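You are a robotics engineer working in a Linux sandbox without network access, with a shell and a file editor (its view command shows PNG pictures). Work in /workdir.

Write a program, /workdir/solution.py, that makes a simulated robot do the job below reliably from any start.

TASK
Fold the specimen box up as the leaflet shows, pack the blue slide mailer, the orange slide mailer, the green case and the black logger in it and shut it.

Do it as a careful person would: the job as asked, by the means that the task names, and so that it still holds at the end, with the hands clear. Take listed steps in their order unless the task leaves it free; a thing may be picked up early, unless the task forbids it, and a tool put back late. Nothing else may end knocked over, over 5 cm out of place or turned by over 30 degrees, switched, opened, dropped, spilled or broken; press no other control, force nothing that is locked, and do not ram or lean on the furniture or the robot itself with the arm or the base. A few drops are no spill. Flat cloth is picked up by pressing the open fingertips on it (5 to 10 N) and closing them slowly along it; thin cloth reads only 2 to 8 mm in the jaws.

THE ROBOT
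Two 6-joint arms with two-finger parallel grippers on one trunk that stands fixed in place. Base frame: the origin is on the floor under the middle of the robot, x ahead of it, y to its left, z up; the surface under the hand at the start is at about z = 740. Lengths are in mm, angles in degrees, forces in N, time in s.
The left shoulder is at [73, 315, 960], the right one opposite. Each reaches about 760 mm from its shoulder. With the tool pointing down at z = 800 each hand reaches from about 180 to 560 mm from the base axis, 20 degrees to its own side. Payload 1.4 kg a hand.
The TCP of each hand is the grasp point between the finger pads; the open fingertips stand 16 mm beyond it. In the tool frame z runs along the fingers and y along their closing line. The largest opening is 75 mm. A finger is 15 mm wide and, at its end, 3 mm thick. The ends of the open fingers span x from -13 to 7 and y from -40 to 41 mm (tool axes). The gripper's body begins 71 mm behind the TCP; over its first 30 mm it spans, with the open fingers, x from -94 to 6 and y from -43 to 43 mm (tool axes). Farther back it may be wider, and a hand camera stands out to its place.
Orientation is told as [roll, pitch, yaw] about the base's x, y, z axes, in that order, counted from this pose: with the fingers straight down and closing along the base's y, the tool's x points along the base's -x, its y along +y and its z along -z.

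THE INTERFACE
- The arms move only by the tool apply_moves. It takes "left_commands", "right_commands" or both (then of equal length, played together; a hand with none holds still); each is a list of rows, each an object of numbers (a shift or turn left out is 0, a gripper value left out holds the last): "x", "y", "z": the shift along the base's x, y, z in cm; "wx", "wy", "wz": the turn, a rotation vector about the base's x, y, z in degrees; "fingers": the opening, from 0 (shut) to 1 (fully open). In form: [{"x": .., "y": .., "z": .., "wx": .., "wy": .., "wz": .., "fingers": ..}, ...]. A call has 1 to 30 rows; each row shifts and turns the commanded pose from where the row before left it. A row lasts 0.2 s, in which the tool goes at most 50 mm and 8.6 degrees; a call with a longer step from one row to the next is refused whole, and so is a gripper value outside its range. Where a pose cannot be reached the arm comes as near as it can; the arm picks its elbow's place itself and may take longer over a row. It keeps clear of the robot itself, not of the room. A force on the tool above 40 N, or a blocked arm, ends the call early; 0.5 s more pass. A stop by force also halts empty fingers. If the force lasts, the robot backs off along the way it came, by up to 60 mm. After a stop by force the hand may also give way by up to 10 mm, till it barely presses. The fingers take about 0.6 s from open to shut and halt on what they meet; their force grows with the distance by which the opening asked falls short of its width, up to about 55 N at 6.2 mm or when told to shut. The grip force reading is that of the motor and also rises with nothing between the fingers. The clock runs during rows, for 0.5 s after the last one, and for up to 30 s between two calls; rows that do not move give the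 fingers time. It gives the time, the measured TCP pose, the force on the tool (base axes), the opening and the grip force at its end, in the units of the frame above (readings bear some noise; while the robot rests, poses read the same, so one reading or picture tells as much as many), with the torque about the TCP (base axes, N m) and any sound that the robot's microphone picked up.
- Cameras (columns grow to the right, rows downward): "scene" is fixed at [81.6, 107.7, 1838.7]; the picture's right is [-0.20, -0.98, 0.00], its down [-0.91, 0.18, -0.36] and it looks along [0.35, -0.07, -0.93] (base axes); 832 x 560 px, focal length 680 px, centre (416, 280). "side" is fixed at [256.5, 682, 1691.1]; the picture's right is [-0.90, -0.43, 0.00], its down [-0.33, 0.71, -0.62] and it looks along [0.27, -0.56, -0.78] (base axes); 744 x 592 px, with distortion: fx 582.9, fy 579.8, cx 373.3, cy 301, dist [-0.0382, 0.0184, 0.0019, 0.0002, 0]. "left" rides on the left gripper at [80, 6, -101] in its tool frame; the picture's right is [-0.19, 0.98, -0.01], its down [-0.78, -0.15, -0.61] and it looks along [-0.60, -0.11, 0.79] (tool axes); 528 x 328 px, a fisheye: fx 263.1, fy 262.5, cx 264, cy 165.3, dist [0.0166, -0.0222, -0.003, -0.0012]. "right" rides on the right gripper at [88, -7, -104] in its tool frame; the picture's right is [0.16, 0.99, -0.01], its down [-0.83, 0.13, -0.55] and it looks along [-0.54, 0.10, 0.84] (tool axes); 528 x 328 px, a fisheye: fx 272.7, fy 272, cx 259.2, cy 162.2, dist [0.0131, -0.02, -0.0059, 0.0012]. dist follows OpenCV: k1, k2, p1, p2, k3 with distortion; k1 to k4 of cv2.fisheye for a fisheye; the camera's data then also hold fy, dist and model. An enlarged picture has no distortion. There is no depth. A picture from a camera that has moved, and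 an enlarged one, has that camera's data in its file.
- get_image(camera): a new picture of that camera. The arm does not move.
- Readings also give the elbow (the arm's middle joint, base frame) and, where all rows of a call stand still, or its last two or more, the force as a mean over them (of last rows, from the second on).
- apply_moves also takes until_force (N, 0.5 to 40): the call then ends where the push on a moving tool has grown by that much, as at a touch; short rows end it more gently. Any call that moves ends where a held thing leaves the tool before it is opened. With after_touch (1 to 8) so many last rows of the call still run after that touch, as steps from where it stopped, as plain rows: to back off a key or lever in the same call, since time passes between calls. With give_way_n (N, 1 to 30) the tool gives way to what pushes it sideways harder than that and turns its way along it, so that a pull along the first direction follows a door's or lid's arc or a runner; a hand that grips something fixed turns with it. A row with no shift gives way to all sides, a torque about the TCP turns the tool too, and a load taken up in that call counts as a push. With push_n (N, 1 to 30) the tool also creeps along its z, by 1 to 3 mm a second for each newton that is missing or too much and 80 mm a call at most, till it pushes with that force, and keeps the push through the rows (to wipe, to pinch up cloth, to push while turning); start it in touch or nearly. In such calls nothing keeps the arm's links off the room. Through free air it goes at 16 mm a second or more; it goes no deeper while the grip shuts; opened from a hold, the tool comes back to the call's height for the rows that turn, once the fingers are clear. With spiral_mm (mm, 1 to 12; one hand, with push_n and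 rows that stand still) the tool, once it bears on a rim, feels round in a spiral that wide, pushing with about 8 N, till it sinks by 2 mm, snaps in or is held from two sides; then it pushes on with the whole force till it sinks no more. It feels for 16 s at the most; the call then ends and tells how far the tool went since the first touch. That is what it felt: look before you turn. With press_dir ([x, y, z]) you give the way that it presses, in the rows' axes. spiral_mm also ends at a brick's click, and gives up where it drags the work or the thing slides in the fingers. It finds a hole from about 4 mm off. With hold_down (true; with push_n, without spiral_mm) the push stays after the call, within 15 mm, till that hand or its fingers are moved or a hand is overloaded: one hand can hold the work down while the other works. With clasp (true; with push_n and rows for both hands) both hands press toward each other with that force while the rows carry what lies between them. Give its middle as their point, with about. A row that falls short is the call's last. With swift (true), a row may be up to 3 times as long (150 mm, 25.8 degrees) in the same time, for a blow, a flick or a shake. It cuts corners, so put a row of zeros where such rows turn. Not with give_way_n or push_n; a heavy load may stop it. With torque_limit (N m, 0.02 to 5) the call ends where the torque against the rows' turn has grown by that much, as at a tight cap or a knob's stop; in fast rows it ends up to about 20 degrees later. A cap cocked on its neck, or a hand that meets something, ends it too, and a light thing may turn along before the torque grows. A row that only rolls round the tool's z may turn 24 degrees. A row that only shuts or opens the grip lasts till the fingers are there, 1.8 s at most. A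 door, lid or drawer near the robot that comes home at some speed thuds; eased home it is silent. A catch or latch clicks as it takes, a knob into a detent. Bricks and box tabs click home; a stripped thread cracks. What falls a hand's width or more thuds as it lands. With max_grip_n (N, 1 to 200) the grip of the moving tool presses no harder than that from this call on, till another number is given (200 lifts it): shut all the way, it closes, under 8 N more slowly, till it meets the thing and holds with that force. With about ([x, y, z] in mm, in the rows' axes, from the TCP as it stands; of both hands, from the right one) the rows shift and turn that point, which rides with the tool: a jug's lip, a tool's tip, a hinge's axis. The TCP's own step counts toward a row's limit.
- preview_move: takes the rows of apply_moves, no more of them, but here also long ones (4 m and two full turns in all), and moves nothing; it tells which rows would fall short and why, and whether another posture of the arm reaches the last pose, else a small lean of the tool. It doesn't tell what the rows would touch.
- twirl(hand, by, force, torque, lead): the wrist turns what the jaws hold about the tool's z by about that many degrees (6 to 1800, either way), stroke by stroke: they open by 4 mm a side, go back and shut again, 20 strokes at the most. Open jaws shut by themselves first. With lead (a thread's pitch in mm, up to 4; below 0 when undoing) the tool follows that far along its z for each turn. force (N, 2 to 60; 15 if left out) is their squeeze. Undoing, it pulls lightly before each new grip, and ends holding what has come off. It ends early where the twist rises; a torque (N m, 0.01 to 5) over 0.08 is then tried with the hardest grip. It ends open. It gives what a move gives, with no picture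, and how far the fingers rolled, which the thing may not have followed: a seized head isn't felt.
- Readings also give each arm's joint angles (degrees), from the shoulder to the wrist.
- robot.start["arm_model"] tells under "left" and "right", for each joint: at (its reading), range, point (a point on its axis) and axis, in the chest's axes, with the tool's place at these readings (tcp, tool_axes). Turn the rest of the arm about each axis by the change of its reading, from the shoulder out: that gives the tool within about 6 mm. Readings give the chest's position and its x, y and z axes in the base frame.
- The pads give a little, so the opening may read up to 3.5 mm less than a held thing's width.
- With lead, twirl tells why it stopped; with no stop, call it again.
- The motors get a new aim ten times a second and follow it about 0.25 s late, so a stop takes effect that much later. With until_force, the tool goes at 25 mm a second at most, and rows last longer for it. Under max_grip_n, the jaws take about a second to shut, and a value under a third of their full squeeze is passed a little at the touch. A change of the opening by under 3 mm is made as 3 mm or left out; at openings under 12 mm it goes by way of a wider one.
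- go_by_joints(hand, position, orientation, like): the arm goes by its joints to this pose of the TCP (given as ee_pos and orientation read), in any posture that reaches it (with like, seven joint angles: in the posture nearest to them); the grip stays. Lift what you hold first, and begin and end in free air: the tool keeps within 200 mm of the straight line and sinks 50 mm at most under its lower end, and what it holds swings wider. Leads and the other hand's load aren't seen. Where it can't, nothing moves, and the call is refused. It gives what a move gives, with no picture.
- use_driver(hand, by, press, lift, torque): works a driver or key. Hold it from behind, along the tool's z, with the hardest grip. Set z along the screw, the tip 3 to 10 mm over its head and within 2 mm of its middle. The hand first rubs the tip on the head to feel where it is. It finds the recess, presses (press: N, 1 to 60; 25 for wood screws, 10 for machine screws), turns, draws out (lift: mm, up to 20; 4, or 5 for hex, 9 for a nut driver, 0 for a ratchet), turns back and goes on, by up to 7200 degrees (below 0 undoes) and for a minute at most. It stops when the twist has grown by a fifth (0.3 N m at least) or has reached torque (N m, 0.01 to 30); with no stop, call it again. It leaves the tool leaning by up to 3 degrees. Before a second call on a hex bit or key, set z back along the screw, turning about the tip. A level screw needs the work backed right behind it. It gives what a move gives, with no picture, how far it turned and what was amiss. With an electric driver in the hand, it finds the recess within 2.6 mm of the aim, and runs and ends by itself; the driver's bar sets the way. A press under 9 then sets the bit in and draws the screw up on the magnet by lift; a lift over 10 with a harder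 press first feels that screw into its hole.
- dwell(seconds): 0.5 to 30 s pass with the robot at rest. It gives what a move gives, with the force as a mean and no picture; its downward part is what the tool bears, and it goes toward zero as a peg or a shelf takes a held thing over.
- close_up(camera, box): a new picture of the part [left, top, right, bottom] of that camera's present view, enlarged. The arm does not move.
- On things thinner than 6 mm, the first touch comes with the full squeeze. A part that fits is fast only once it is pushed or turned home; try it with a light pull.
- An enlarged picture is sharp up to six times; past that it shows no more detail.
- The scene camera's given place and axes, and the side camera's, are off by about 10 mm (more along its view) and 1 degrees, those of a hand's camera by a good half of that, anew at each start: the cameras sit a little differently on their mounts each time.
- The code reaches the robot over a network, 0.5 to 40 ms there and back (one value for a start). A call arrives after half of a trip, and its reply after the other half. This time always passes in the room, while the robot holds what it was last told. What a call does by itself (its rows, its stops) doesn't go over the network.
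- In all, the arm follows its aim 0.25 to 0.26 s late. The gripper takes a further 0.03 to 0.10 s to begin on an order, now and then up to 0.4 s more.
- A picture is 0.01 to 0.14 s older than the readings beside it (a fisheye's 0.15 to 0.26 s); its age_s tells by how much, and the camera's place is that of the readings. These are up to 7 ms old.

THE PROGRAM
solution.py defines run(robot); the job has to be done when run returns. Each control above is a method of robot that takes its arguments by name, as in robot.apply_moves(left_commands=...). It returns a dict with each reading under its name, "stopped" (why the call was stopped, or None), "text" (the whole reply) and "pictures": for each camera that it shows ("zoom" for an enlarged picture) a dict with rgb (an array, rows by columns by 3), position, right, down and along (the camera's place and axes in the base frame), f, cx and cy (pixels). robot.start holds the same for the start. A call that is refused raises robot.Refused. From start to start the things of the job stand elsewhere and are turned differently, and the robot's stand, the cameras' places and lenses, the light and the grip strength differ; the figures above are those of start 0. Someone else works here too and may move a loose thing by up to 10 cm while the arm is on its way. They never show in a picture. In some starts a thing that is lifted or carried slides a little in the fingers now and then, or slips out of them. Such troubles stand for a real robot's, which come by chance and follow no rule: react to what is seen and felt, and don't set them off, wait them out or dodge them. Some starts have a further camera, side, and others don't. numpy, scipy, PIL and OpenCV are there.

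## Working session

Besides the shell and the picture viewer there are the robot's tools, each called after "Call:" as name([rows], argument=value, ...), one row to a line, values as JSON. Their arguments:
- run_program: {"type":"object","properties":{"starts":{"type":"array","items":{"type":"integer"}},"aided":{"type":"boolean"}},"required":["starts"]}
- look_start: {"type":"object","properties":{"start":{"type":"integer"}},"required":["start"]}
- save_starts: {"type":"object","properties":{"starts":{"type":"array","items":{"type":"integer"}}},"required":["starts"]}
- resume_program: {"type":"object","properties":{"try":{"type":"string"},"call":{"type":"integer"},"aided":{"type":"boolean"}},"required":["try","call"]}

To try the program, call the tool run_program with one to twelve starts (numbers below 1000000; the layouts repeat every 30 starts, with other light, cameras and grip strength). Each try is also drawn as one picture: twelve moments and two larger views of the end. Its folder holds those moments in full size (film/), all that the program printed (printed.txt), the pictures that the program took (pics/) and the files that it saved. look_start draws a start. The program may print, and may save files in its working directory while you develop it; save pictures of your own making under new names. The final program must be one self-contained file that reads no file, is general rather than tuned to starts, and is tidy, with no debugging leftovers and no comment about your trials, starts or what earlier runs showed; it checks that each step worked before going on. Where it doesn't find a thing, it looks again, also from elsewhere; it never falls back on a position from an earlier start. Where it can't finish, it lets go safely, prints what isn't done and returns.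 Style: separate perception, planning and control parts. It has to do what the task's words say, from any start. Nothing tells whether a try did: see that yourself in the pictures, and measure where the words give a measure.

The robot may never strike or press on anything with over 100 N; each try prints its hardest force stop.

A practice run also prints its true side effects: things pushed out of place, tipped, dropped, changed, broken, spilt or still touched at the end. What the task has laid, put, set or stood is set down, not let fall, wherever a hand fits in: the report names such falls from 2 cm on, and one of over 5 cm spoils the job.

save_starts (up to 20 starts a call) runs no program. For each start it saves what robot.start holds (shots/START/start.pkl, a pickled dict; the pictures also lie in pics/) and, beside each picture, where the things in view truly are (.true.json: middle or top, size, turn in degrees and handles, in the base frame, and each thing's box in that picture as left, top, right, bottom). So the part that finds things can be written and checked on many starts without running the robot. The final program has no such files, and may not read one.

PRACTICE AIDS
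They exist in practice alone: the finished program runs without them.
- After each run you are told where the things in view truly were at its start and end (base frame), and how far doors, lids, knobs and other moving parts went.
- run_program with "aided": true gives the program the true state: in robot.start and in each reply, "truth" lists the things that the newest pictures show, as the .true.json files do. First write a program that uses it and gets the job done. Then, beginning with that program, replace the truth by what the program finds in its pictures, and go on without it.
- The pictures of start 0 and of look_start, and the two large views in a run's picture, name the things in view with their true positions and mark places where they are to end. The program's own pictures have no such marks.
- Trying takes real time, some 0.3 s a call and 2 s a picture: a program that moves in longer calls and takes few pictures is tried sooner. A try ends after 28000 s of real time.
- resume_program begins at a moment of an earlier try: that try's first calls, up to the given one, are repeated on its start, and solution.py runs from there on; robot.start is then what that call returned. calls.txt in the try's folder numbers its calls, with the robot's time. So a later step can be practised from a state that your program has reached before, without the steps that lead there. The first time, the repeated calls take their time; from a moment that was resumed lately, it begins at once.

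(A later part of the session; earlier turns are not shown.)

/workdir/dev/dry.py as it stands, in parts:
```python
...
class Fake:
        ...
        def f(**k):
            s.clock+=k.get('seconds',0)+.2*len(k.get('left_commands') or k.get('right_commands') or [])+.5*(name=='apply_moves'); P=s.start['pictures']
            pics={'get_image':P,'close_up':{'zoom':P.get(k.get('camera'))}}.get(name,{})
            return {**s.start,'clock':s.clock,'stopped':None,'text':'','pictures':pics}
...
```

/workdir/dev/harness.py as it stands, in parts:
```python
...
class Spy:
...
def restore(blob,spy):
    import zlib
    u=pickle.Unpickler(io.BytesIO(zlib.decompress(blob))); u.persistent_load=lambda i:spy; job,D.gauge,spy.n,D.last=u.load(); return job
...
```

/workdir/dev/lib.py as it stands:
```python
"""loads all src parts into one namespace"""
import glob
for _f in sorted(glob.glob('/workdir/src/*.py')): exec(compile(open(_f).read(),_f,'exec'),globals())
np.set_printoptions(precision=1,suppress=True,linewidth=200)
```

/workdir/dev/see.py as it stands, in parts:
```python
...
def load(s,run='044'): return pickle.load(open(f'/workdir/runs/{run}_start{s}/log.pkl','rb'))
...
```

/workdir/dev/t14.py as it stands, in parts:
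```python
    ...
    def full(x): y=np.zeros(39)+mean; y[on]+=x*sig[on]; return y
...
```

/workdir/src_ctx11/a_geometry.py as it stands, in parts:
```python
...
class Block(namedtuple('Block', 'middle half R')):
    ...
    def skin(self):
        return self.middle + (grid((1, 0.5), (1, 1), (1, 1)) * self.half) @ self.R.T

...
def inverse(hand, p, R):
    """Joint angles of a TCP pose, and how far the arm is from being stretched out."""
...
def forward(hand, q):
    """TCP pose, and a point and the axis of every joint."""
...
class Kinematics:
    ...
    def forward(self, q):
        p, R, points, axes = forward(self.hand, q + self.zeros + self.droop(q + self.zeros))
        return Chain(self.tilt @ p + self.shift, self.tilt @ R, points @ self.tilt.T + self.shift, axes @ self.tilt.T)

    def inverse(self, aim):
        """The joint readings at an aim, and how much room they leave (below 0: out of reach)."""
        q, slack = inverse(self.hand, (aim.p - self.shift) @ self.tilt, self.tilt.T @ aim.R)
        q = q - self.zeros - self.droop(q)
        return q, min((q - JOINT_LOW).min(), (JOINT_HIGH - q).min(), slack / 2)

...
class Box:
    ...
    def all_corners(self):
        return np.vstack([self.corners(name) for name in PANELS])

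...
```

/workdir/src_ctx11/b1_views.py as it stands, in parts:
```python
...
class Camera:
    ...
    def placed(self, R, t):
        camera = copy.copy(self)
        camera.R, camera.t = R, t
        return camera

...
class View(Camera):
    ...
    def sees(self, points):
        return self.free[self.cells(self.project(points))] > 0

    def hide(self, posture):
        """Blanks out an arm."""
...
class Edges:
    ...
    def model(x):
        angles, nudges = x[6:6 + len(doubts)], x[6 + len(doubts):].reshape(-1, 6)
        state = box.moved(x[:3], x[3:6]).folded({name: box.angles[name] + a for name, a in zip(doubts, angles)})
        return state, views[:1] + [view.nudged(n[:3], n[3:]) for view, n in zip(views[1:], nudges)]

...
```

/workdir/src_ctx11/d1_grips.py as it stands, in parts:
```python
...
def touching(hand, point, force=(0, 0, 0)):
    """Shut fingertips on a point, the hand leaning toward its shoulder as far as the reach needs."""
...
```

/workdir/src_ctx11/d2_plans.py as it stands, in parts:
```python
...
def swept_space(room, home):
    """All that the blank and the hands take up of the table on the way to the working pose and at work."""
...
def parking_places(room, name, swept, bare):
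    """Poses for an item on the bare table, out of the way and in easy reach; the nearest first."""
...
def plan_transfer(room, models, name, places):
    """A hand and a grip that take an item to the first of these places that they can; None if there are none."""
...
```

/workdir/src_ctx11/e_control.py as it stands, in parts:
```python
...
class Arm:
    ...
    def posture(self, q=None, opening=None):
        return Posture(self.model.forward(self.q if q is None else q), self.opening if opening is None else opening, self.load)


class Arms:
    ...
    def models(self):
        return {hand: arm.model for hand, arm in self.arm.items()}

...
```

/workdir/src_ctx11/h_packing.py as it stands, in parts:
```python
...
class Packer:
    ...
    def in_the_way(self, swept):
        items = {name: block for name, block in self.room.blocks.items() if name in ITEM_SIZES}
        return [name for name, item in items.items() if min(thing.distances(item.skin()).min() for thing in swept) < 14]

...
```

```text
truly, at the start (base frame, mm): specimen box middle [415.0, 81.0, 736.0], turned 174.0 degrees; blue slide mailer middle [442.0, 451.0, 744.0], turned 148.0 degrees; specimen box inside top [415.0, 79.0, 737.0], turned 174.0 degrees; orange slide mailer middle [634.0, 418.0, 744.0], turned 144.0 degrees; green case middle [400.0, -279.0, 744.0], turned 169.0 degrees; black logger middle [630.0, 163.0, 743.0], turned -153.0 degrees; specimen box right back ear middle [287.0, -13.0, 736.0], turned to 0.0 degrees (shut 90.0, open 0.0); specimen box right lid wing middle [287.0, -120.0, 736.0], turned to 0.0 degrees (shut 90.0, open 0.0); specimen box back wall middle [404.0, -26.0, 736.0], turned to -0.0 degrees (shut 90.0, open 0.0); specimen box right side middle [298.0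, 93.0, 736.0], turned to 0.0 degrees (shut 90.0, open 0.0); specimen box lid middle [393.0, -127.0, 736.0], turned to 0.0 degrees (shut 90.0, open 0.0); specimen box lid flap middle [384.0, -224.0, 736.0], turned to 0.0 degrees (shut 90.0, open 0.0); specimen box right front ear middle [309.0, 200.0, 736.0], turned to -0.0 degrees (shut 90.0, open 0.0); specimen box left back ear middle [520.0, -37.0, 736.0], turned to 0.0 degrees (shut 90.0, open 0.0); specimen box left lid wing middle [499.0, -141.0, 736.0], turned to 0.0 degrees (shut 90.0, open 0.0); specimen box front wall middle [426.0, 188.0, 736.0], turned to -0.0 degrees (shut 90.0, open 0.0)
truly, at the end (base frame, mm): specimen box middle [406.0, 0.0, 736.0], turned -179.0 degrees; blue slide mailer middle [435.0, -31.0, 747.0], turned -179.0 degrees; specimen box inside top [406.0, -2.0, 737.0], turned -179.0 degrees; orange slide mailer middle [432.0, 22.0, 747.0], turned -179.0 degrees; green case middle [357.0, -35.0, 747.0], turned -179.0 degrees; black logger middle [357.0, 23.0, 746.0], turned 91.0 degrees; specimen box right front ear middle [343.0, 77.0, 762.0], turned to 89.6 degrees (shut 90.0, open 0.0); specimen box right back ear middle [344.0, -80.0, 762.0], turned to 89.5 degrees (shut 90.0, open 0.0); specimen box wall top middle [405.0, 78.0, 787.0], turned to 88.4 degrees (shut 90.0, open 0.0); specimen box front wall middle [405.0, 81.0, 762.0], turned to 89.4 degrees (shut 90.0, open 0.0); specimen box back wall middle [408.0, -83.0, 762.0], turned to 87.7 degrees (shut 90.0, open 0.0); specimen box inner wall middle [405.0, 74.0, 762.0], turned to 90.9 degrees (shut 90.0, open 0.0); specimen box lid flap middle [406.0, 70.0, 759.0], turned to 84.9 degrees (shut 90.0, open 0.0); specimen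 box left front ear middle [468.0, 79.0, 762.0], turned to 89.6 degrees (shut 90.0, open 0.0); specimen box left back ear middle [471.0, -78.0, 762.0], turned to 89.5 degrees (shut 90.0, open 0.0)
truly, parts that move: specimen box right back ear turns from 90 (shut) to 0 (open) degrees: 0 at the start, -27.6 to 159 on the way, 89.5 at the end; specimen box right lid wing turns from 90 (shut) to 0 (open) degrees: 0 at the start, 0 to 153.4 on the way, 91.1 at the end; specimen box back wall turns from 90 (shut) to 0 (open) degrees: -0 at the start, -11.9 to 89.3 on the way, 87.7 at the end; specimen box right side turns from 90 (shut) to 0 (open) degrees: 0 at the start, 0 to 147.4 on the way, 89.7 at the end; specimen box lid turns from 90 (shut) to 0 (open) degrees: 0 at the start, -2.3 to 94.8 on the way, 94.8 at the end; specimen box lid flap turns from 90 (shut) to 0 (open) degrees: 0 at the start, -21.2 to 100.9 on the way, 84.9 at the end; specimen box right front ear turns from 90 (shut) to 0 (open) degrees: -0 at the start, -27.2 to 156.6 on the way, 89.6 at the end; specimen box left back ear turns from 90 (shut) to 0 (open) degrees: 0 at the start, -27.3 to 156.9 on the way, 89.5 at the end

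start 988: the program ran to its end; ended at 1241 s after 632 calls; force stops 0; side effects: none; picture: runs/063_start988/film.png
truly, at the start (base frame, mm): specimen box middle [495.0, 15.0, 732.0], turned 164.0 degrees; blue slide mailer middle [649.0, 287.0, 739.0], turned -75.0 degrees; specimen box inside top [494.0, 14.0, 733.0], turned 164.0 degrees; orange slide mailer middle [555.0, 232.0, 739.0], turned 161.0 degrees; green case middle [646.0, -380.0, 739.0], turned 147.0 degrees; black logger middle [435.0, 299.0, 739.0], turned 66.0 degrees; specimen box right back ear middle [353.0, -55.0, 732.0], turned to 0.0 degrees (shut 90.0, open 0.0); specimen box right lid wing middle [334.0, -159.0, 732.0], turned to 0.0 degrees (shut 90.0, open 0.0); specimen box right front ear middle [412.0, 151.0, 732.0], turned to -0.0 degrees (shut 90.0, open 0.0); specimen box right side middle [382.0, 48.0, 732.0], turned to -0.0 degrees (shut 90.0, open 0.0); specimen box back wall middle [465.0, -88.0, 732.0], turned to -0.0 degrees (shut 90.0, open 0.0); specimen box lid middle [437.0, -186.0, 732.0], turned to -0.0 degrees (shut 90.0, open 0.0); specimen box wall top middle [532.0, 146.0, 732.0], turned to -0.0 degrees (shut 90.0, open 0.0); specimen box inner wall middle [540.0, 174.0, 732.0], turned to -0.0 degrees (shut 90.0, open 0.0); specimen box front wall middle [524.0, 119.0, 732.0], turned to -0.0 degrees (shut 90.0, open 0.0); specimen box lid flap middle [410.0, -279.0, 732.0], turned to 0.0 degrees (shut 90.0, open 0.0)
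truly, at the end (base frame, mm): specimen box middle [459.0, 9.0, 732.0], turned 179.0 degrees; blue slide mailer middle [487.0, -27.0, 742.0], turned -1.0 degrees; specimen box inside top [459.0, 7.0, 733.0], turned 179.0 degrees; orange slide mailer middle [481.0, 33.0, 742.0], turned 179.0 degrees; green case middle [416.0, -25.0, 742.0], turned 0.0 degrees; black logger middle [410.0, 39.0, 742.0], turned 89.0 degrees; specimen box right front ear middle [398.0, 88.0, 757.0], turned to 89.6 degrees (shut 90.0, open 0.0); specimen box wall top middle [460.0, 87.0, 783.0], turned to 86.6 degrees (shut 90.0, open 0.0); specimen box right back ear middle [395.0, -69.0, 757.0], turned to 89.5 degrees (shut 90.0, open 0.0); specimen box front wall middle [460.0, 90.0, 757.0], turned to 89.5 degrees (shut 90.0, open 0.0); specimen box inner wall middle [460.0, 83.0, 758.0], turned to 92.7 degrees (shut 90.0, open 0.0); specimen box lid flap middle [460.0, 79.0, 755.0], turned to 84.8 degrees (shut 90.0, open 0.0); specimen box back wall middle [458.0, -74.0, 757.0], turned to 87.7 degrees (shut 90.0, open 0.0)
truly, parts that move: specimen box right back ear turns from 90 (shut) to 0 (open) degrees: 0 at the start, -23.9 to 158 on the way, 89.5 at the end; specimen box right lid wing turns from 90 (shut) to 0 (open) degrees: 0 at the start, 0 to 153.6 on the way, 90.9 at the end; specimen box right front ear turns from 90 (shut) to 0 (open) degrees: -0 at the start, -23.6 to 156.9 on the way, 89.6 at the end; specimen box right side turns from 90 (shut) to 0 (open) degrees: -0 at the start, -1.3 to 146.2 on the way, 89.7 at the end; specimen box back wall turns from 90 (shut) to 0 (open) degrees: -0 at the start, -11.9 to 90.4 on the way, 87.7 at the end; specimen box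 lid turns from 90 (shut) to 0 (open) degrees: -0 at the start, -1.6 to 94.8 on the way, 94.8 at the end; specimen box wall top turns from 90 (shut) to 0 (open) degrees: -0 at the start, -0.1 to 97.8 on the way, 86.6 at the end; specimen box inner wall turns from 90 (shut) to 0 (open) degrees: -0 at the start, -0 to 108.8 on the way, 92.7 at the end

start 989: the program ran to its end; ended at 1286 s after 650 calls; force stops 0; side effects: none; picture: runs/063_start989/film.png
truly, at the start (base frame, mm): specimen box middle [503.0, 174.0, 751.0], turned -157.0 degrees; blue slide mailer middle [455.0, 601.0, 759.0], turned 124.0 degrees; specimen box inside top [503.0, 173.0, 753.0], turned -157.0 degrees; orange slide mailer middle [300.0, 365.0, 759.0], turned 150.0 degrees; green case middle [335.0, -74.0, 759.0], turned -153.0 degrees; black logger middle [575.0, 446.0, 758.0], turned 109.0 degrees; specimen box right back ear middle [437.0, 30.0, 751.0], turned to 0.0 degrees (shut 90.0, open 0.0); specimen box right side middle [395.0, 128.0, 751.0], turned to 0.0 degrees (shut 90.0, open 0.0); specimen box right lid wing middle [489.0, -63.0, 751.0], turned to 0.0 degrees (shut 90.0, open 0.0); specimen box right front ear middle [353.0, 227.0, 751.0], turned to -0.0 degrees (shut 90.0, open 0.0); specimen box back wall middle [545.0, 76.0, 751.0], turned to -0.0 degrees (shut 90.0, open 0.0); specimen box lid middle [585.0, -18.0, 751.0], turned to 0.0 degrees (shut 90.0, open 0.0); specimen box front wall middle [460.0, 273.0, 751.0], turned to -0.0 degrees (shut 90.0, open 0.0); specimen box wall top middle [449.0, 299.0, 751.0], turned to -0.0 degrees (shut 90.0, open 0.0); specimen box inner wall middle [438.0, 326.0, 751.0], turned to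 -0.0 degrees (shut 90.0, open 0.0); specimen box lid flap middle [624.0, -108.0, 751.0], turned to 0.0 degrees (shut 90.0, open 0.0)
truly, at the end (base frame, mm): specimen box middle [391.0, -3.0, 751.0], turned 179.0 degrees; blue slide mailer middle [415.0, -32.0, 762.0], turned 179.0 degrees; specimen box inside top [391.0, -5.0, 753.0], turned 179.0 degrees; orange slide mailer middle [418.0, 19.0, 762.0], turned 179.0 degrees; green case middle [339.0, -33.0, 762.0], turned 179.0 degrees; black logger middle [343.0, 24.0, 761.0], turned -91.0 degrees; specimen box right front ear middle [329.0, 76.0, 777.0], turned to 89.6 degrees (shut 90.0, open 0.0); specimen box right back ear middle [326.0, -80.0, 777.0], turned to 89.5 degrees (shut 90.0, open 0.0); specimen box wall top middle [392.0, 76.0, 802.0], turned to 89.7 degrees (shut 90.0, open 0.0); specimen box front wall middle [392.0, 79.0, 777.0], turned to 89.4 degrees (shut 90.0, open 0.0); specimen box back wall middle [389.0, -86.0, 777.0], turned to 87.6 degrees (shut 90.0, open 0.0); specimen box inner wall middle [392.0, 72.0, 777.0], turned to 89.5 degrees (shut 90.0, open 0.0); specimen box lid flap middle [392.0, 67.0, 775.0], turned to 84.9 degrees (shut 90.0, open 0.0); specimen box left front ear middle [454.0, 75.0, 777.0], turned to 89.6 degrees (shut 90.0, open 0.0); specimen box left back ear middle [453.0, -82.0, 777.0], turned to 89.5 degrees (shut 90.0, open 0.0)
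truly, parts that move: specimen box right back ear turns from 90 (shut) to 0 (open) degrees: 0 at the start, -27.2 to 158.3 on the way, 89.5 at the end; specimen box right side turns from 90 (shut) to 0 (open) degrees: 0 at the start, 0 to 147.3 on the way, 89.7 at the end; specimen box right lid wing turns from 90 (shut) to 0 (open) degrees: 0 at the start, 0 to 150.1 on the way, 88.7 at the end; specimen box right front ear turns from 90 (shut) to 0 (open) degrees: -0 at the start, -26.9 to 157.3 on the way, 89.6 at the end; specimen box back wall turns from 90 (shut) to 0 (open) degrees: -0 at the start, -10.6 to 90.4 on the way, 87.6 at the end; specimen box lid turns from 90 (shut) to 0 (open) degrees: 0 at the start, -2.5 to 94.8 on the way, 94.8 at the end; specimen box front wall turns from 90 (shut) to 0 (open) degrees: -0 at the start, -0.3 to 90.5 on the way, 89.4 at the end; specimen box wall top turns from 90 (shut) to 0 (open) degrees: -0 at the start, -0.1 to 98.2 on the way, 89.7 at the end

start 992: the program ran to its end; ended at 1352 s after 660 calls; force stops 0; side effects: none; picture: runs/063_start992/film.png
truly, at the start (base frame, mm): specimen box middle [507.0, 16.0, 734.0], turned 15.0 degrees; blue slide mailer middle [467.0, 414.0, 742.0], turned -83.0 degrees; specimen box inside top [506.0, 17.0, 735.0], turned 15.0 degrees; orange slide mailer middle [644.0, 323.0, 742.0], turned 130.0 degrees; green case middle [719.0, -351.0, 741.0], turned -70.0 degrees; black logger middle [735.0, 429.0, 740.0], turned -14.0 degrees; specimen box left side middle [394.0, -15.0, 734.0], turned to -0.0 degrees (shut 90.0, open 0.0); specimen box left back ear middle [366.0, 88.0, 734.0], turned to 0.0 degrees (shut 90.0, open 0.0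); specimen box left front ear middle [422.0, -119.0, 734.0], turned to -0.0 degrees (shut 90.0, open 0.0); specimen box left lid wing middle [348.0, 193.0, 734.0], turned to 0.0 degrees (shut 90.0, open 0.0); specimen box back wall middle [479.0, 119.0, 734.0], turned to -0.0 degrees (shut 90.0, open 0.0); specimen box front wall middle [535.0, -88.0, 734.0], turned to -0.0 degrees (shut 90.0, open 0.0); specimen box wall top middle [543.0, -116.0, 734.0], turned to -0.0 degrees (shut 90.0, open 0.0); specimen box lid flap middle [426.0, 312.0, 734.0], turned to 0.0 degrees (shut 90.0, open 0.0); specimen box lid middle [452.0, 218.0, 734.0], turned to -0.0 degrees (shut 90.0, open 0.0); specimen box inner wall middle [550.0, -143.0, 734.0], turned to -0.0 degrees (shut 90.0, open 0.0)
truly, at the end (base frame, mm): specimen box middle [469.0, -5.0, 734.0], turned 0.0 degrees; blue slide mailer middle [492.0, 27.0, 745.0], turned 0.0 degrees; specimen box inside top [469.0, -3.0, 735.0], turned 0.0 degrees; orange slide mailer middle [482.0, -33.0, 745.0], turned -179.0 degrees; green case middle [413.0, 28.0, 744.0], turned 0.0 degrees; black logger middle [419.0, -34.0, 743.0], turned -90.0 degrees; specimen box left front ear middle [407.0, -84.0, 759.0], turned to 89.6 degrees (shut 90.0, open 0.0); specimen box left back ear middle [406.0, 73.0, 759.0], turned to 89.5 degrees (shut 90.0, open 0.0); specimen box wall top middle [470.0, -84.0, 785.0], turned to 87.2 degrees (shut 90.0, open 0.0); specimen box front wall middle [470.0, -87.0, 759.0], turned to 89.4 degrees (shut 90.0, open 0.0); specimen box back wall middle [469.0, 78.0, 759.0], turned to 87.7 degrees (shut 90.0, open 0.0); specimen box inner wall middle [470.0, -80.0, 760.0], turned to 92.1 degrees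 (shut 90.0, open 0.0); specimen box lid flap middle [470.0, -75.0, 757.0], turned to 84.8 degrees (shut 90.0, open 0.0)
truly, parts that move: specimen box left side turns from 90 (shut) to 0 (open) degrees: -0 at the start, -1.1 to 147.2 on the way, 89.7 at the end; specimen box left back ear turns from 90 (shut) to 0 (open) degrees: 0 at the start, -26.9 to 158 on the way, 89.5 at the end; specimen box left front ear turns from 90 (shut) to 0 (open) degrees: -0 at the start, -26.5 to 157.2 on the way, 89.6 at the end; specimen box left lid wing turns from 90 (shut) to 0 (open) degrees: 0 at the start, 0 to 153.5 on the way, 90.9 at the end; specimen box back wall turns from 90 (shut) to 0 (open) degrees: -0 at the start, -11.1 to 90.5 on the way, 87.7 at the end; specimen box front wall turns from 90 (shut) to 0 (open) degrees: -0 at the start, -0.7 to 90.5 on the way, 89.4 at the end; specimen box wall top turns from 90 (shut) to 0 (open) degrees: -0 at the start, -0.1 to 98.2 on the way, 87.2 at the end; specimen box lid flap turns from 90 (shut) to 0 (open) degrees: 0 at the start, -19.9 to 105.9 on the way, 84.8 at the end

start 998: the program ran to its end; ended at 1223 s after 611 calls; force stops 0; side effects: none; picture: runs/063_start998/film.png
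truly, at the start (base frame, mm): specimen box middle [418.0, 28.0, 745.0], turned 169.0 degrees; blue slide mailer middle [458.0, 299.0, 753.0], turned 179.0 degrees; specimen box inside top [417.0, 27.0, 746.0], turned 169.0 degrees; orange slide mailer middle [339.0, 383.0, 753.0], turned -109.0 degrees; green case middle [413.0, -356.0, 752.0], turned 131.0 degrees; black logger middle [450.0, 413.0, 752.0], turned 162.0 degrees; specimen box right front ear middle [323.0, 156.0, 745.0], turned to -0.0 degrees (shut 90.0, open 0.0); specimen box inner wall middle [449.0, 190.0, 745.0], turned to -0.0 degrees (shut 90.0, open 0.0); specimen box wall top middle [444.0, 162.0, 745.0], turned to -0.0 degrees (shut 90.0, open 0.0); specimen box lid flap middle [359.0, -273.0, 745.0], turned to 0.0 degrees (shut 90.0, open 0.0); specimen box front wall middle [438.0, 134.0, 745.0], turned to -0.0 degrees (shut 90.0, open 0.0); specimen box right side middle [303.0, 51.0, 745.0], turned to 0.0 degrees (shut 90.0, open 0.0); specimen box lid middle [378.0, -177.0, 745.0], turned to 0.0 degrees (shut 90.0, open 0.0); specimen box right lid wing middle [272.0, -160.0, 745.0], turned to 0.0 degrees (shut 90.0, open 0.0); specimen box left front ear middle [553.0, 112.0, 745.0], turned to -0.0 degrees (shut 90.0, open 0.0); specimen box left lid wing middle [482.0, -201.0, 745.0], turned to 0.0 degrees (shut 90.0, open 0.0)
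truly, at the end (base frame, mm): specimen box middle [393.0, 6.0, 745.0], turned -179.0 degrees; blue slide mailer middle [418.0, -25.0, 756.0], turned -179.0 degrees; specimen box inside top [393.0, 4.0, 746.0], turned -179.0 degrees; orange slide mailer middle [412.0, 26.0, 756.0], turned -179.0 degrees; green case middle [345.0, -29.0, 755.0], turned -179.0 degrees; black logger middle [343.0, 34.0, 755.0], turned 91.0 degrees; specimen box right front ear middle [330.0, 84.0, 770.0], turned to 89.6 degrees (shut 90.0, open 0.0); specimen box wall top middle [392.0, 84.0, 796.0], turned to 86.0 degrees (shut 90.0, open 0.0); specimen box right back ear middle [331.0, -73.0, 770.0], turned to 89.5 degrees (shut 90.0, open 0.0); specimen box front wall middle [392.0, 88.0, 770.0], turned to 89.5 degrees (shut 90.0, open 0.0); specimen box inner wall middle [392.0, 81.0, 771.0], turned to 93.3 degrees (shut 90.0, open 0.0); specimen box back wall middle [394.0, -77.0, 770.0], turned to 87.7 degrees (shut 90.0, open 0.0); specimen box lid flap middle [392.0, 76.0, 768.0], turned to 84.8 degrees (shut 90.0, open 0.0); specimen box left front ear middle [454.0, 85.0, 770.0], turned to 89.6 degrees (shut 90.0, open 0.0); specimen box left back ear middle [457.0, -72.0, 770.0], turned to 89.5 degrees (shut 90.0, open 0.0)
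truly, parts that move: specimen box right front ear turns from 90 (shut) to 0 (open) degrees: -0 at the start, -25.3 to 157.2 on the way, 89.6 at the end; specimen box inner wall turns from 90 (shut) to 0 (open) degrees: -0 at the start, -0 to 109.3 on the way, 93.3 at the end; specimen box wall top turns from 90 (shut) to 0 (open) degrees: -0 at the start, -0.1 to 98.2 on the way, 86 at the end; specimen box lid flap turns from 90 (shut) to 0 (open) degrees: 0 at the start, -21.5 to 105 on the way, 84.8 at the end; specimen box front wall turns from 90 (shut) to 0 (open) degrees: -0 at the start, -0.4 to 90.5 on the way, 89.5 at the end; specimen box right side turns from 90 (shut) to 0 (open) degrees: 0 at the start, 0 to 146.8 on the way, 89.7 at the end; specimen box lid turns from 90 (shut) to 0 (open) degrees: 0 at the start, -2 to 94.8 on the way, 94.8 at the end; specimen box right lid wing turns from 90 (shut) to 0 (open) degrees: 0 at the start, 0 to 153.8 on the way, 90.9 at the end

start 1004: the program ran to its end; ended at 1392 s after 682 calls; force stops 0; side effects: none; picture: runs/063_start1004/film.png
truly, at the start (base frame, mm): specimen box middle [523.0, 47.0, 732.0], turned 124.0 degrees; blue slide mailer middle [703.0, 249.0, 740.0], turned 71.0 degrees; specimen box inside top [522.0, 46.0, 734.0], turned 124.0 degrees; orange slide mailer middle [642.0, 340.0, 740.0], turned 14.0 degrees; green case middle [495.0, 277.0, 740.0], turned 109.0 degrees; black logger middle [585.0, -337.0, 740.0], turned -23.0 degrees; specimen box lid flap middle [268.0, -124.0, 732.0], turned to -0.0 degrees (shut 90.0, open 0.0); specimen box right lid wing middle [287.0, 17.0, 732.0], turned to 0.0 degrees (shut 90.0, open 0.0); specimen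 box lid middle [349.0, -70.0, 732.0], turned to -0.0 degrees (shut 90.0, open 0.0); specimen box back wall middle [434.0, -13.0, 732.0], turned to -0.0 degrees (shut 90.0, open 0.0); specimen box right back ear middle [369.0, 84.0, 732.0], turned to 0.0 degrees (shut 90.0, open 0.0); specimen box left lid wing middle [406.0, -160.0, 732.0], turned to 0.0 degrees (shut 90.0, open 0.0); specimen box left back ear middle [500.0, -110.0, 732.0], turned to 0.0 degrees (shut 90.0, open 0.0); specimen box right side middle [458.0, 144.0, 732.0], turned to 0.0 degrees (shut 90.0, open 0.0); specimen box left side middle [588.0, -51.0, 732.0], turned to 0.0 degrees (shut 90.0, open 0.0)
truly, at the end (base frame, mm): specimen box middle [477.0, 5.0, 732.0], turned 179.0 degrees; blue slide mailer middle [493.0, -26.0, 743.0], turned 179.0 degrees; specimen box inside top [477.0, 4.0, 734.0], turned 179.0 degrees; orange slide mailer middle [495.0, 30.0, 743.0], turned -1.0 degrees; green case middle [425.0, -25.0, 743.0], turned 179.0 degrees; black logger middle [426.0, 30.0, 743.0], turned -90.0 degrees; specimen box right front ear middle [416.0, 85.0, 758.0], turned to 89.6 degrees (shut 90.0, open 0.0); specimen box right back ear middle [413.0, -72.0, 758.0], turned to 89.5 degrees (shut 90.0, open 0.0); specimen box wall top middle [478.0, 84.0, 784.0], turned to 87.0 degrees (shut 90.0, open 0.0); specimen box back wall middle [476.0, -77.0, 758.0], turned to 87.7 degrees (shut 90.0, open 0.0); specimen box front wall middle [478.0, 87.0, 758.0], turned to 89.4 degrees (shut 90.0, open 0.0)
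truly, parts that move: specimen box lid flap turns from 90 (shut) to 0 (open) degrees: -0 at the start, -21.9 to 99.1 on the way, 84.9 at the end; specimen box right lid wing turns from 90 (shut) to 0 (open) degrees: 0 at the start, 0 to 153.3 on the way, 90.9 at the end; specimen box lid turns from 90 (shut) to 0 (open) degrees: -0 at the start, -1.9 to 94.8 on the way, 94.8 at the end; specimen box back wall turns from 90 (shut) to 0 (open) degrees: -0 at the start, -11.6 to 90.5 on the way, 87.7 at the end; specimen box right back ear turns from 90 (shut) to 0 (open) degrees: 0 at the start, -27.3 to 158.2 on the way, 89.5 at the end; specimen box left lid wing turns from 90 (shut) to 0 (open) degrees: 0 at the start, 0 to 154.4 on the way, 91.5 at the end; specimen box left back ear turns from 90 (shut) to 0 (open) degrees: 0 at the start, -24.2 to 157.9 on the way, 89.3 at the end; specimen box right side turns from 90 (shut) to 0 (open) degrees: 0 at the start, -1.5 to 147.3 on the way, 89.7 at the end
```

```bash
cd /workdir; for f in runs/063*/out.txt; do echo "$f $(tail -1 $f | cut -c1-60)" | cut -c15-; grep -i 'Trying\|force on' $f | cut -c1-170; done; cut -c1-150 runs/063_start983/out.txt | head -50
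```

```text
1004/out.txt == DONE
975/out.txt == DONE
976/out.txt == DONE
977/out.txt == DONE
979/out.txt == DONE
983/out.txt lib.Trouble: several tries did not work
985/out.txt == DONE
Trying to bring the blank into reach: a move ended early: stopped in row 10 (right hand): the held thing left the tool; the commanded pose is now the measured one.
   [370] ['stops so far: 1, the hardest at 40 N', 'stopped in row 3 (left hand): the force on the tool passed its limit at 40 N (the readings are from after the stop); th
Trying to roll and lock the front wall: a move ended early: stopped in row 3 (left hand): the force on the tool passed its limit at 40 N (the readings are from after the 
987/out.txt == DONE
988/out.txt == DONE
989/out.txt == DONE
992/out.txt == DONE
998/out.txt == DONE
[84|151s|p29] see: 1034/0.62 v3
box [345 115 731] gauge [-2 0 -1] 0 edge 218 home 395 lid right items [1 0 0] [1 1 0] [0 1 0] [-2 0 0]
== 0 bring the blank into reach: call 85 (216s real)
[94|170s|p34] gripped: |r e[-3 3 -2] F[-1 0 0] g29
[99|177s|p35] set down: |r e[0 -1 -1] F[0 0 2] g29
[106|188s|p38] see: 949/0.98 v3
[107|188s|p39] items: blue :none
[115|205s|p42] gripped: |r e[-1 3 -2] F[0 0 -1] g29
[120|210s|p43] set down: |r e[-2 3 -3] F[0 0 2] g29
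[127|220s|p46] see: 946/0.97 v3
[128|220s|p47] items: blue :none
[136|237s|p50] gripped: |r e[-2 1 -2] F[0 0 1] g29
[141|242s|p51] set down: |r e[-2 -1 -2] F[-1 -1 1] g29
[148|252s|p54] see: 943/0.97 v3
[149|252s|p55] items: blue :none
[157|269s|p58] gripped: |r e[-1 0 -2] F[1 0 1] g29
[162|274s|p59] set down: |r e[-1 0 -2] F[0 0 1] g29
[169|284s|p62] see: 948/0.98 v3
[170|284s|p63] items: blue :none
[178|302s|p66] gripped: |r e[-2 3 -1] F[0 -1 2] g29
[183|306s|p67] set down: |r e[-2 1 -1] F[-1 0 1] g29
[190|317s|p70] see: 951/0.98 v3
[191|317s|p71] items: blue :none
[199|334s|p74] gripped: |r e[1 1 -2] F[-1 0 0] g29
[204|339s|p75] set down: |r e[0 -1 -2] F[-2 1 0] g29
[211|349s|p78] see: 944/0.98 v3
Traceback (most recent call last):
  File "/workdir/dev/harness.py", line 119, in go
    job.achieve(step._replace(tries=min(step.tries,getattr(D,'tries',{}).get(k,99))))
    ~~~~~~~~~~~^^^^^^^^^^^^^^^^^^^^^^^^^^^^^^^^^^^^^^^^^^^^^^^^^^^^^^^^^^^^^^^^^^^^^^
  File "/workdir/src/i_job.py", line 106, in achieve
    raise Trouble('several tries did not work')
lib.Trouble: several tries did not work
```

```bash
cd /workdir/dev; cat > t40.py <<'E'
from harness import *
from dry import Fake
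import importlib
ims=[]
for r in sys.argv[1:]:
    H=pickle.load(open(f'/workdir/runs/{r}/hist.pkl','rb')); job=restore(H[0]['blob'],Spy(Fake(0))); room=job.room; sw=swept_space(room,job.folder.start)
    im=np.full((420,760,3),255,np.uint8); f=lambda P:np.stack([420-P[...,1]/2,480-P[...,0]/2],-1).astype(np.int32)
    for p in f(job.eyes.bare): cv2.circle(im,tuple(p),2,(180,180,180),-1)
    for n,b in room.blocks.items(): cv2.polylines(im,[cv2.convexHull(f(b.skin()))],True,(0,0,200),1)
    for b in sw[1:]: cv2.polylines(im,[cv2.convexHull(f(b.all_corners()))],True,(0,160,0),1)
    cv2.polylines(im,[cv2.convexHull(f(sw[0].skin()))],True,(200,0,0),1)
    P=parking_places(room,'black logger',sw,job.eyes.bare); print(r,len(job.eyes.bare),len(P),job.packer.in_the_way(sw))
    for b in P: cv2.circle(im,tuple(f(b.middle)),3,(0,120,255),-1)
    ims.append(im)
sc=sorted(glob.glob(f'/workdir/runs/{sys.argv[1]}/pics/*_scene.png'))
s=cv2.imread([p for p in sc if int(p.split('/')[-1][:3])<=88][-1]); ims.append(cv2.resize(s,(760,s.shape[0]*760//s.shape[1])))
cv2.imwrite('/workdir/pics/m.png',np.vstack(ims))
E
python3 t40.py 063_start983
```

```text
063_start983 997 60 ['black logger']
```

View /workdir/pics/m.png

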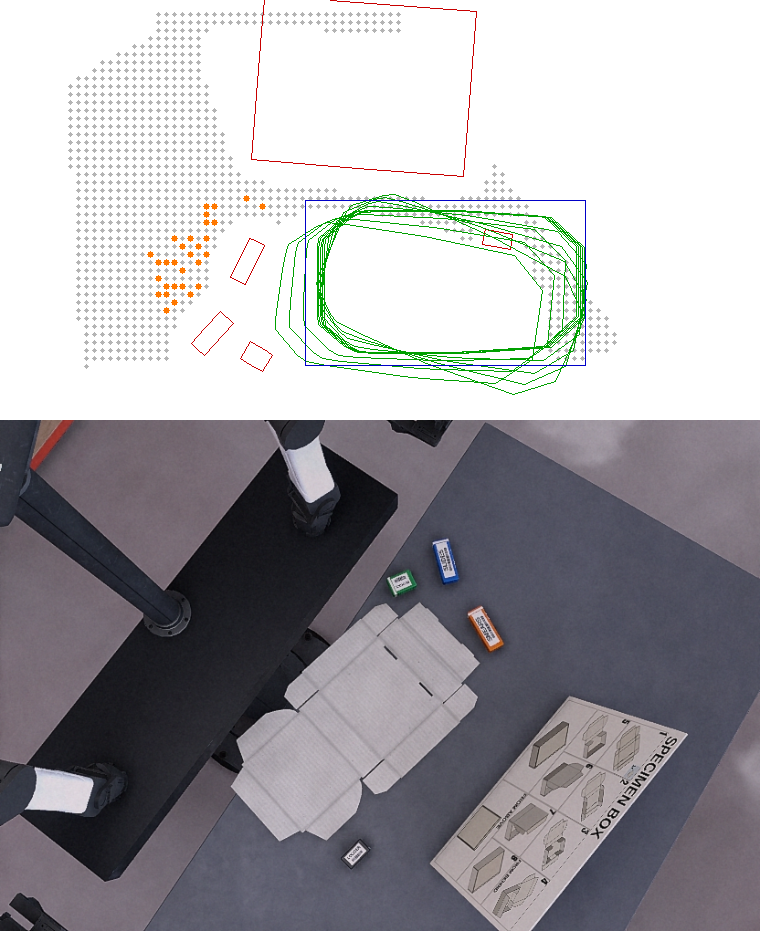

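```bash
cd /workdir; sed -n '/def whole_view/,/def survey/p' src/f1_eyes.py; sed -n '/^def touching/,/^def parked/p' src/d1_grips.py; grep -n -A8 '^def parked' src/d*.py | cut -d- -f3-; grep -n -B12 -A12 'force on' runs/063_start985/out.txt | cut -c1-150 | sed -n 3,28p
```

```text
    def whole_view(self, camera):
        """Where a camera now is and looks, without a new picture."""
        if camera == 'scene':
            return self.scene
        (p0, R0), (p, R), view = self.told_at[camera], read_pose(self.arms.reply, camera), self.told[camera]
        return self.corrected(camera, view.placed(R @ R0.T @ view.R, p + R @ R0.T @ (view.t - p0)))

    def corrected(self, camera, view):
        if camera == 'scene':
            return view.placed(self.scene.R @ self.told['scene'].R.T @ view.R, self.scene.t)
        return view.placed(*self.arms.arm[camera].model.camera(read_pose(self.arms.reply, camera), view))

    def take(self, camera, points=None):
        """A picture with its camera as told, enlarged to these points if they fill only part of it."""
        whole, frame = self.whole_view(camera), None
        if points is not None:
            size = whole.free.shape[::-1]
            pixels = np.clip(whole.project(points), 0, size)
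            if 30 < np.ptp(pixels, axis=0).min() and np.ptp(pixels, axis=0).max() < (size[0] if camera == 'scene' else 270):
                frame = [int(x) for x in (*pixels.min(0), *pixels.max(0))]
        reply = self.arms.call('close_up', camera=camera, box=frame) if frame else self.arms.call('get_image', camera=camera)
        return View(reply['pictures']['zoom' if frame else camera])

    def unmasked(self, camera, told):
        view = self.corrected(camera, told)
        for posture in self.arms.postures():
            view.hide(posture)
        return view

    def look(self, camera, points=None, margin=30):
        around = None if points is None else (points[:, None] + margin * np.array([U, -U, V, -V])).reshape(-1, 3)
        return self.unmasked(camera, self.take(camera, around))

    def table_colour(self, view, around):
        room, points = self.room, around * vec(1, 1, 0) + self.room.table * W + grid((150, 8), (250, 8), (0, 1))
        keep = view.sees(points) & (room.box.distances(points) > 12)
        return commonest_colour(view, points[keep & (room.inside_edge(points) > 0) if room.edge else keep])

    def find_blank(self):
        """Looks for the flat blank, which shows how the scene camera truly stands to the table. Tells whether it is found."""
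        view = self.look('scene')
        guesses = (search_pose(Box(rot(yaw * W), vec(450, 70, self.room.table + CARD)), [view], 270, 90, 12)[0] for yaw in (0, 180))
        box = max((search_pose(guess, [view], 20, 4, 4) for guess in guesses), key=lambda found: found[1])[0]
        view = self.look('scene', box.all_corners())
        box = fit_edges(lambda x: (box.moved(x[:3], x[3] * W), [view]), [20, 20, 20, 5], (10, 6, 4, 3)).box
        fit = locate_camera(view, box, 1, 8)
        if agreement(fit)[1] < 0.55:
            return False
        self.scene = self.scene.placed(fit.views[0].R @ view.R.T @ self.scene.R, fit.views[0].t)
        self.room.box, self.room.table = Box(box.R * vec(np.sign(box.R[1, 1]), 1, 1), box.t), box.t[2] - CARD
        return True

    def sight_blank(self, hand, turn, shift):
        """Where the blank shows a hand's camera to be; None if it is not seen well."""
        told = self.take(hand)
        fit = locate_camera(self.unmasked(hand, told), self.room.box, turn, shift)
        count, share = agreement(fit)
        cameras = (Camera(view.R, view.t) for view in (told, *fit.views))
        return Sighting(hand, read_pose(self.arms.reply, hand), *cameras) if count > 60 and share > 0.72 else None

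    def calibrate(self, sightings):
        """Corrects the arms, and moves the box, the scene camera and the sightings to where they truly are."""
        room, middle = self.room, self.room.box.t
        models, shift, turn = calibrate(room.box, sightings)
        for hand, model in models.items():
            self.arms.arm[hand].remodel(model)
        self.scene, room.box, room.table = self.scene.nudged(turn, shift, middle), room.box.moved(shift, turn), room.table + shift[2]
        return [s._replace(found=s.found.nudged(turn, shift, middle)) for s in sightings]

    def survey(self):
def touching(hand, point, force=(0, 0, 0)):
    """Shut fingertips on a point, the hand leaning toward its shoulder as far as the reach needs."""
    inward = (shoulder(hand) - point) * vec(1, 1, 0)
    lean = np.interp(np.linalg.norm(inward), (380, 610, 690), (8, 38, 56))
    roll = np.interp(lean, (34, 54), (0, 68))
    along = leaning(-W, unit(inward), lean)
    R = rot(SIDE[hand] * roll * along) @ tool_axes(along, inward)
    return Aim.of(point, R, TIP + 6 * U, force)


def springs_back_to(angle, held=0.0):
    """The angle that a crease keeps after it was held at another for so many seconds."""
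    return np.interp(held, (0, 4, 12, 30), (0.54, 0.59, 0.61, 0.64)) * max(angle - 11, 0)
49-[340|704s|p114] rolling 0.0: front=90 ridge=98 inner=25 nfe=92 |l e[-2 -3 -2] F[-1 2 5] g43 |r e[-8 -5 -2] F[-1 -1 22] g0
50-[342|705s|p115] rolling 0.0: inner=42 |l e[-1 -1 -5] F[-1 1 4] g39 |r e[-8 -5 -2] F[-2 -2 22] g0
51-[344|707s|p116] rolling 0.0: inner=48 |l e[-1 -3 -4] F[-1 0 4] g34 |r e[-8 -5 -2] F[-1 0 22] g0
52-[346|708s|p117] rolling 0.0: inner=59 |l e[0 -2 -6] F[1 0 5] g28 |r e[-8 -5 -2] F[-2 -2 23] g0
53-   [347] ['stopped in row 8 (left hand): the held thing left the tool; the commanded pose is now the measured one']
54-[353|718s|p118] squeezed: ridge=74 inner=106 nfe=90 |l e[-1 1 -3] F[-1 -1 -1] g8 |r e[-3 2 1] F[0 -1 9] g0
55-   [357] ['heard: click, click']
56-[358|726s|p119] leaned: t7 ridge=82 inner=98 back=8 |l e[-2 -2 12] F[-1 6 10] g15 |r e[-2 2 1] F[-1 -2 12] g0
57-[362|730s|p120] levered: back=2 |l e[-1 1 -3] F[0 -1 0] g14 |r e[-3 2 1] F[0 0 6] g0
58-[369|742s|p121] leaned: off[5 -23] 0 t5 ridge=91 inner=89 back=5 |l e[5 -28 10] F[-1 3 10] g12
59:   [370] ['stops so far: 1, the hardest at 40 N', 'stopped in row 3 (left hand): the force on the tool passed its limit at 40 N (the readings are f
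60:Trying to roll and lock the front wall: a move ended early: stopped in row 3 (left hand): the force on the tool passed its limit at 40 N (the readi
61-[373|744s|p122] trouble: off[5 -25] 1 back=2 |l e[0 0 1] F[0 0 2] g14
62-   [374] ['stops so far: 1, the hardest at 40 N']
63-   [375] ['stops so far: 1, the hardest at 40 N']
64-   [376] ['stops so far: 1, the hardest at 40 N']
65-   [377] ['stops so far: 1, the hardest at 40 N']
66-   [378] ['stops so far: 1, the hardest at 40 N']
67-   [379] ['stops so far: 1, the hardest at 40 N']
68-   [380] ['stops so far: 1, the hardest at 40 N']
69-[383|756s|p125] see: 1027/0.74 v3 moved [5 -26] 0
70-   [384] ['stops so far: 1, the hardest at 40 N']
71-   [386] ['stops so far: 1, the hardest at 40 N']
72-   [387] ['stops so far: 1, the hardest at 40 N']
```

```bash
cd /workdir; for f in runs/063*/out.txt; do grep -h 'leaned\|levered' $f | sed 's/^[^ ]* //; s/inner=[0-9]* //; s/back=[0-9]* //' | awk -F'|' '{s=$1; for(i=2;i<=NF;i++) if ($i !~ /g0 *$/ && $1 ~ /leaned/) s=s $i; printf "%s; ", s}' | sed 's/leaned://g; s/levered://g' | cut -c1-190; echo; done
```

```text
 off[-1 3] -1 t4 ridge=81 l e[-2 4 9] F[5 6 10] g17 ;  off[-1 3] -1 ;  off[5 -25] -1 t4 ridge=91 l e[6 -26 8] F[-2 4 10] g12;  off[-3 1] -1 ; 

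 t6 ridge=84 l e[-3 2 9] F[-1 6 9] g17 ;  ;  off[6 -23] 0 t2 ridge=92 l e[5 -22 4] F[-1 3 8] g13;  ; 

 t5 ridge=81 r e[-3 0 8] F[-2 -8 10] g17;  ;  off[4 24] 1 t4 ridge=91 r e[6 26 8] F[-2 -3 10] g12;  off[-2 -2] 1 ; 

 t5 ridge=81 l e[-3 2 9] F[0 5 9] g17 ;  ;  off[7 -26] 0 t4 ridge=90 l e[5 -25 8] F[-1 3 10] g12;  ; 

 t6 ridge=82 l e[-4 3 10] F[-1 6 9] g17 ;  ;  off[6 -24] 1 ridge=91 l e[4 -21 -1] F[-2 3 11] g14;  ; 


 t7 ridge=82 l e[-2 -2 12] F[-1 6 10] g15 ;  ;  off[5 -23] 0 t5 ridge=91 l e[5 -28 10] F[-1 3 10] g12;  off[6 -18] -1 t6 ridge=94 l e[7 -23 13] F[0 4 11] g11;  off[2 3] 0 ridge=91 ; 

 t5 ridge=80 l e[0 2 6] F[2 5 9] g18 ;  ;  off[7 -24] 1 t4 ridge=94 l e[7 -25 8] F[-2 3 9] g12;  ; 

 t5 ridge=81 l e[-1 1 7] F[1 6 10] g17 ;  ;  off[5 -24] 0 t4 ridge=91 l e[5 -26 7] F[-2 2 9] g12;  ; 

 t5 ridge=84 l e[-3 3 10] F[2 5 9] g17 ;  ;  off[3 -26] 0 t3 ridge=93 l e[4 -26 7] F[-1 2 9] g12;  off[-4 1] 0 ; 

 t4 ridge=80 r e[-2 -2 7] F[-1 -5 7] g18;  ;  off[8 26] 0 t2 ridge=91 r e[6 25 3] F[-4 -5 10] g13;  ; 

 t4 ridge=80 l e[-2 3 7] F[1 6 8] g18 ;  ;  off[6 -25] -1 t3 ridge=90 l e[4 -25 4] F[-2 3 8] g12;  ; 
```

```bash
cd /workdir/dev; cat > t41.py <<'E'
from harness import *
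class F:
    Refused=Exception; start=pickle.load(open('/workdir/shots/0/start.pkl','rb'))
H=pickle.load(open(f'/workdir/runs/063_start983/hist.pkl','rb')); job=restore(H[0]['blob'],Spy(F)); room=job.room; sw=swept_space(room,job.folder.start); eyes=job.eyes; ims=[]
hand='right'; arm=job.arms.arm[hand]
for x,y,z in eval(sys.argv[1]):
    aim=touching(hand,vec(x,y*SIDE[hand],room.table+z)); q,r=arm.model.inverse(aim); p,R=forward(hand,q)[:2]; (p0,R0),v=eyes.told_at[hand],eyes.told[hand]
    v=v.placed(R@R0.T@v.R,p+R@R0.T@(v.t-p0)); v.free=v.free.copy(); v.hide(arm.posture(q,75))
    pts=vec(520,80,room.table)+np.stack(np.broadcast_arrays(np.arange(-420,421,2.)[:,None],np.arange(-740,741,2.),0.),-1); seen=v.sees(pts).astype(np.float32)
    bare=pts[::8,::8][cv2.blur(seen,(55,55))[::8,::8]>.93]
    im=np.full((330,420,3),255,np.uint8); f=lambda P:np.stack([150-P[...,1]/3,340-P[...,0]/3],-1).astype(np.int32)
    for p in f(bare): cv2.circle(im,tuple(p),1,(150,150,150),-1)
    for n,b in room.blocks.items(): cv2.polylines(im,[cv2.convexHull(f(b.skin()))],True,(0,0,200),1)
    cv2.polylines(im,[cv2.convexHull(f(sw[0].skin()))],True,(200,0,0),1)
    P=parking_places(room,'black logger',sw,bare); plan=plan_transfer(room,job.arms.models(),'black logger',P); print(x,y,z,round(r),len(P),plan and plan.place.middle.round())
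    for b in P: cv2.circle(im,tuple(f(b.middle)),2,(0,120,255),-1)
    ims.append(im)
cv2.imwrite('/workdir/pics/m.png',np.vstack([np.hstack(ims[i:i+3]) for i in range(0,len(ims),3)]))
E
python3 t41.py "[(360,520,170),(360,330,170),(360,140,170),(250,420,170),(250,420,240),(220,450,220)]"
```

```text
360 520 170 30 60 [ 484. -420.  738.]
360 330 170 35 60 [ 452. -420.  738.]
360 140 170 32 60 [ 484. -420.  738.]
250 420 170 35 60 [ 388. -420.  738.]
250 420 240 19 60 [ 452. -420.  738.]
220 450 220 23 60 [ 484. -420.  738.]
```

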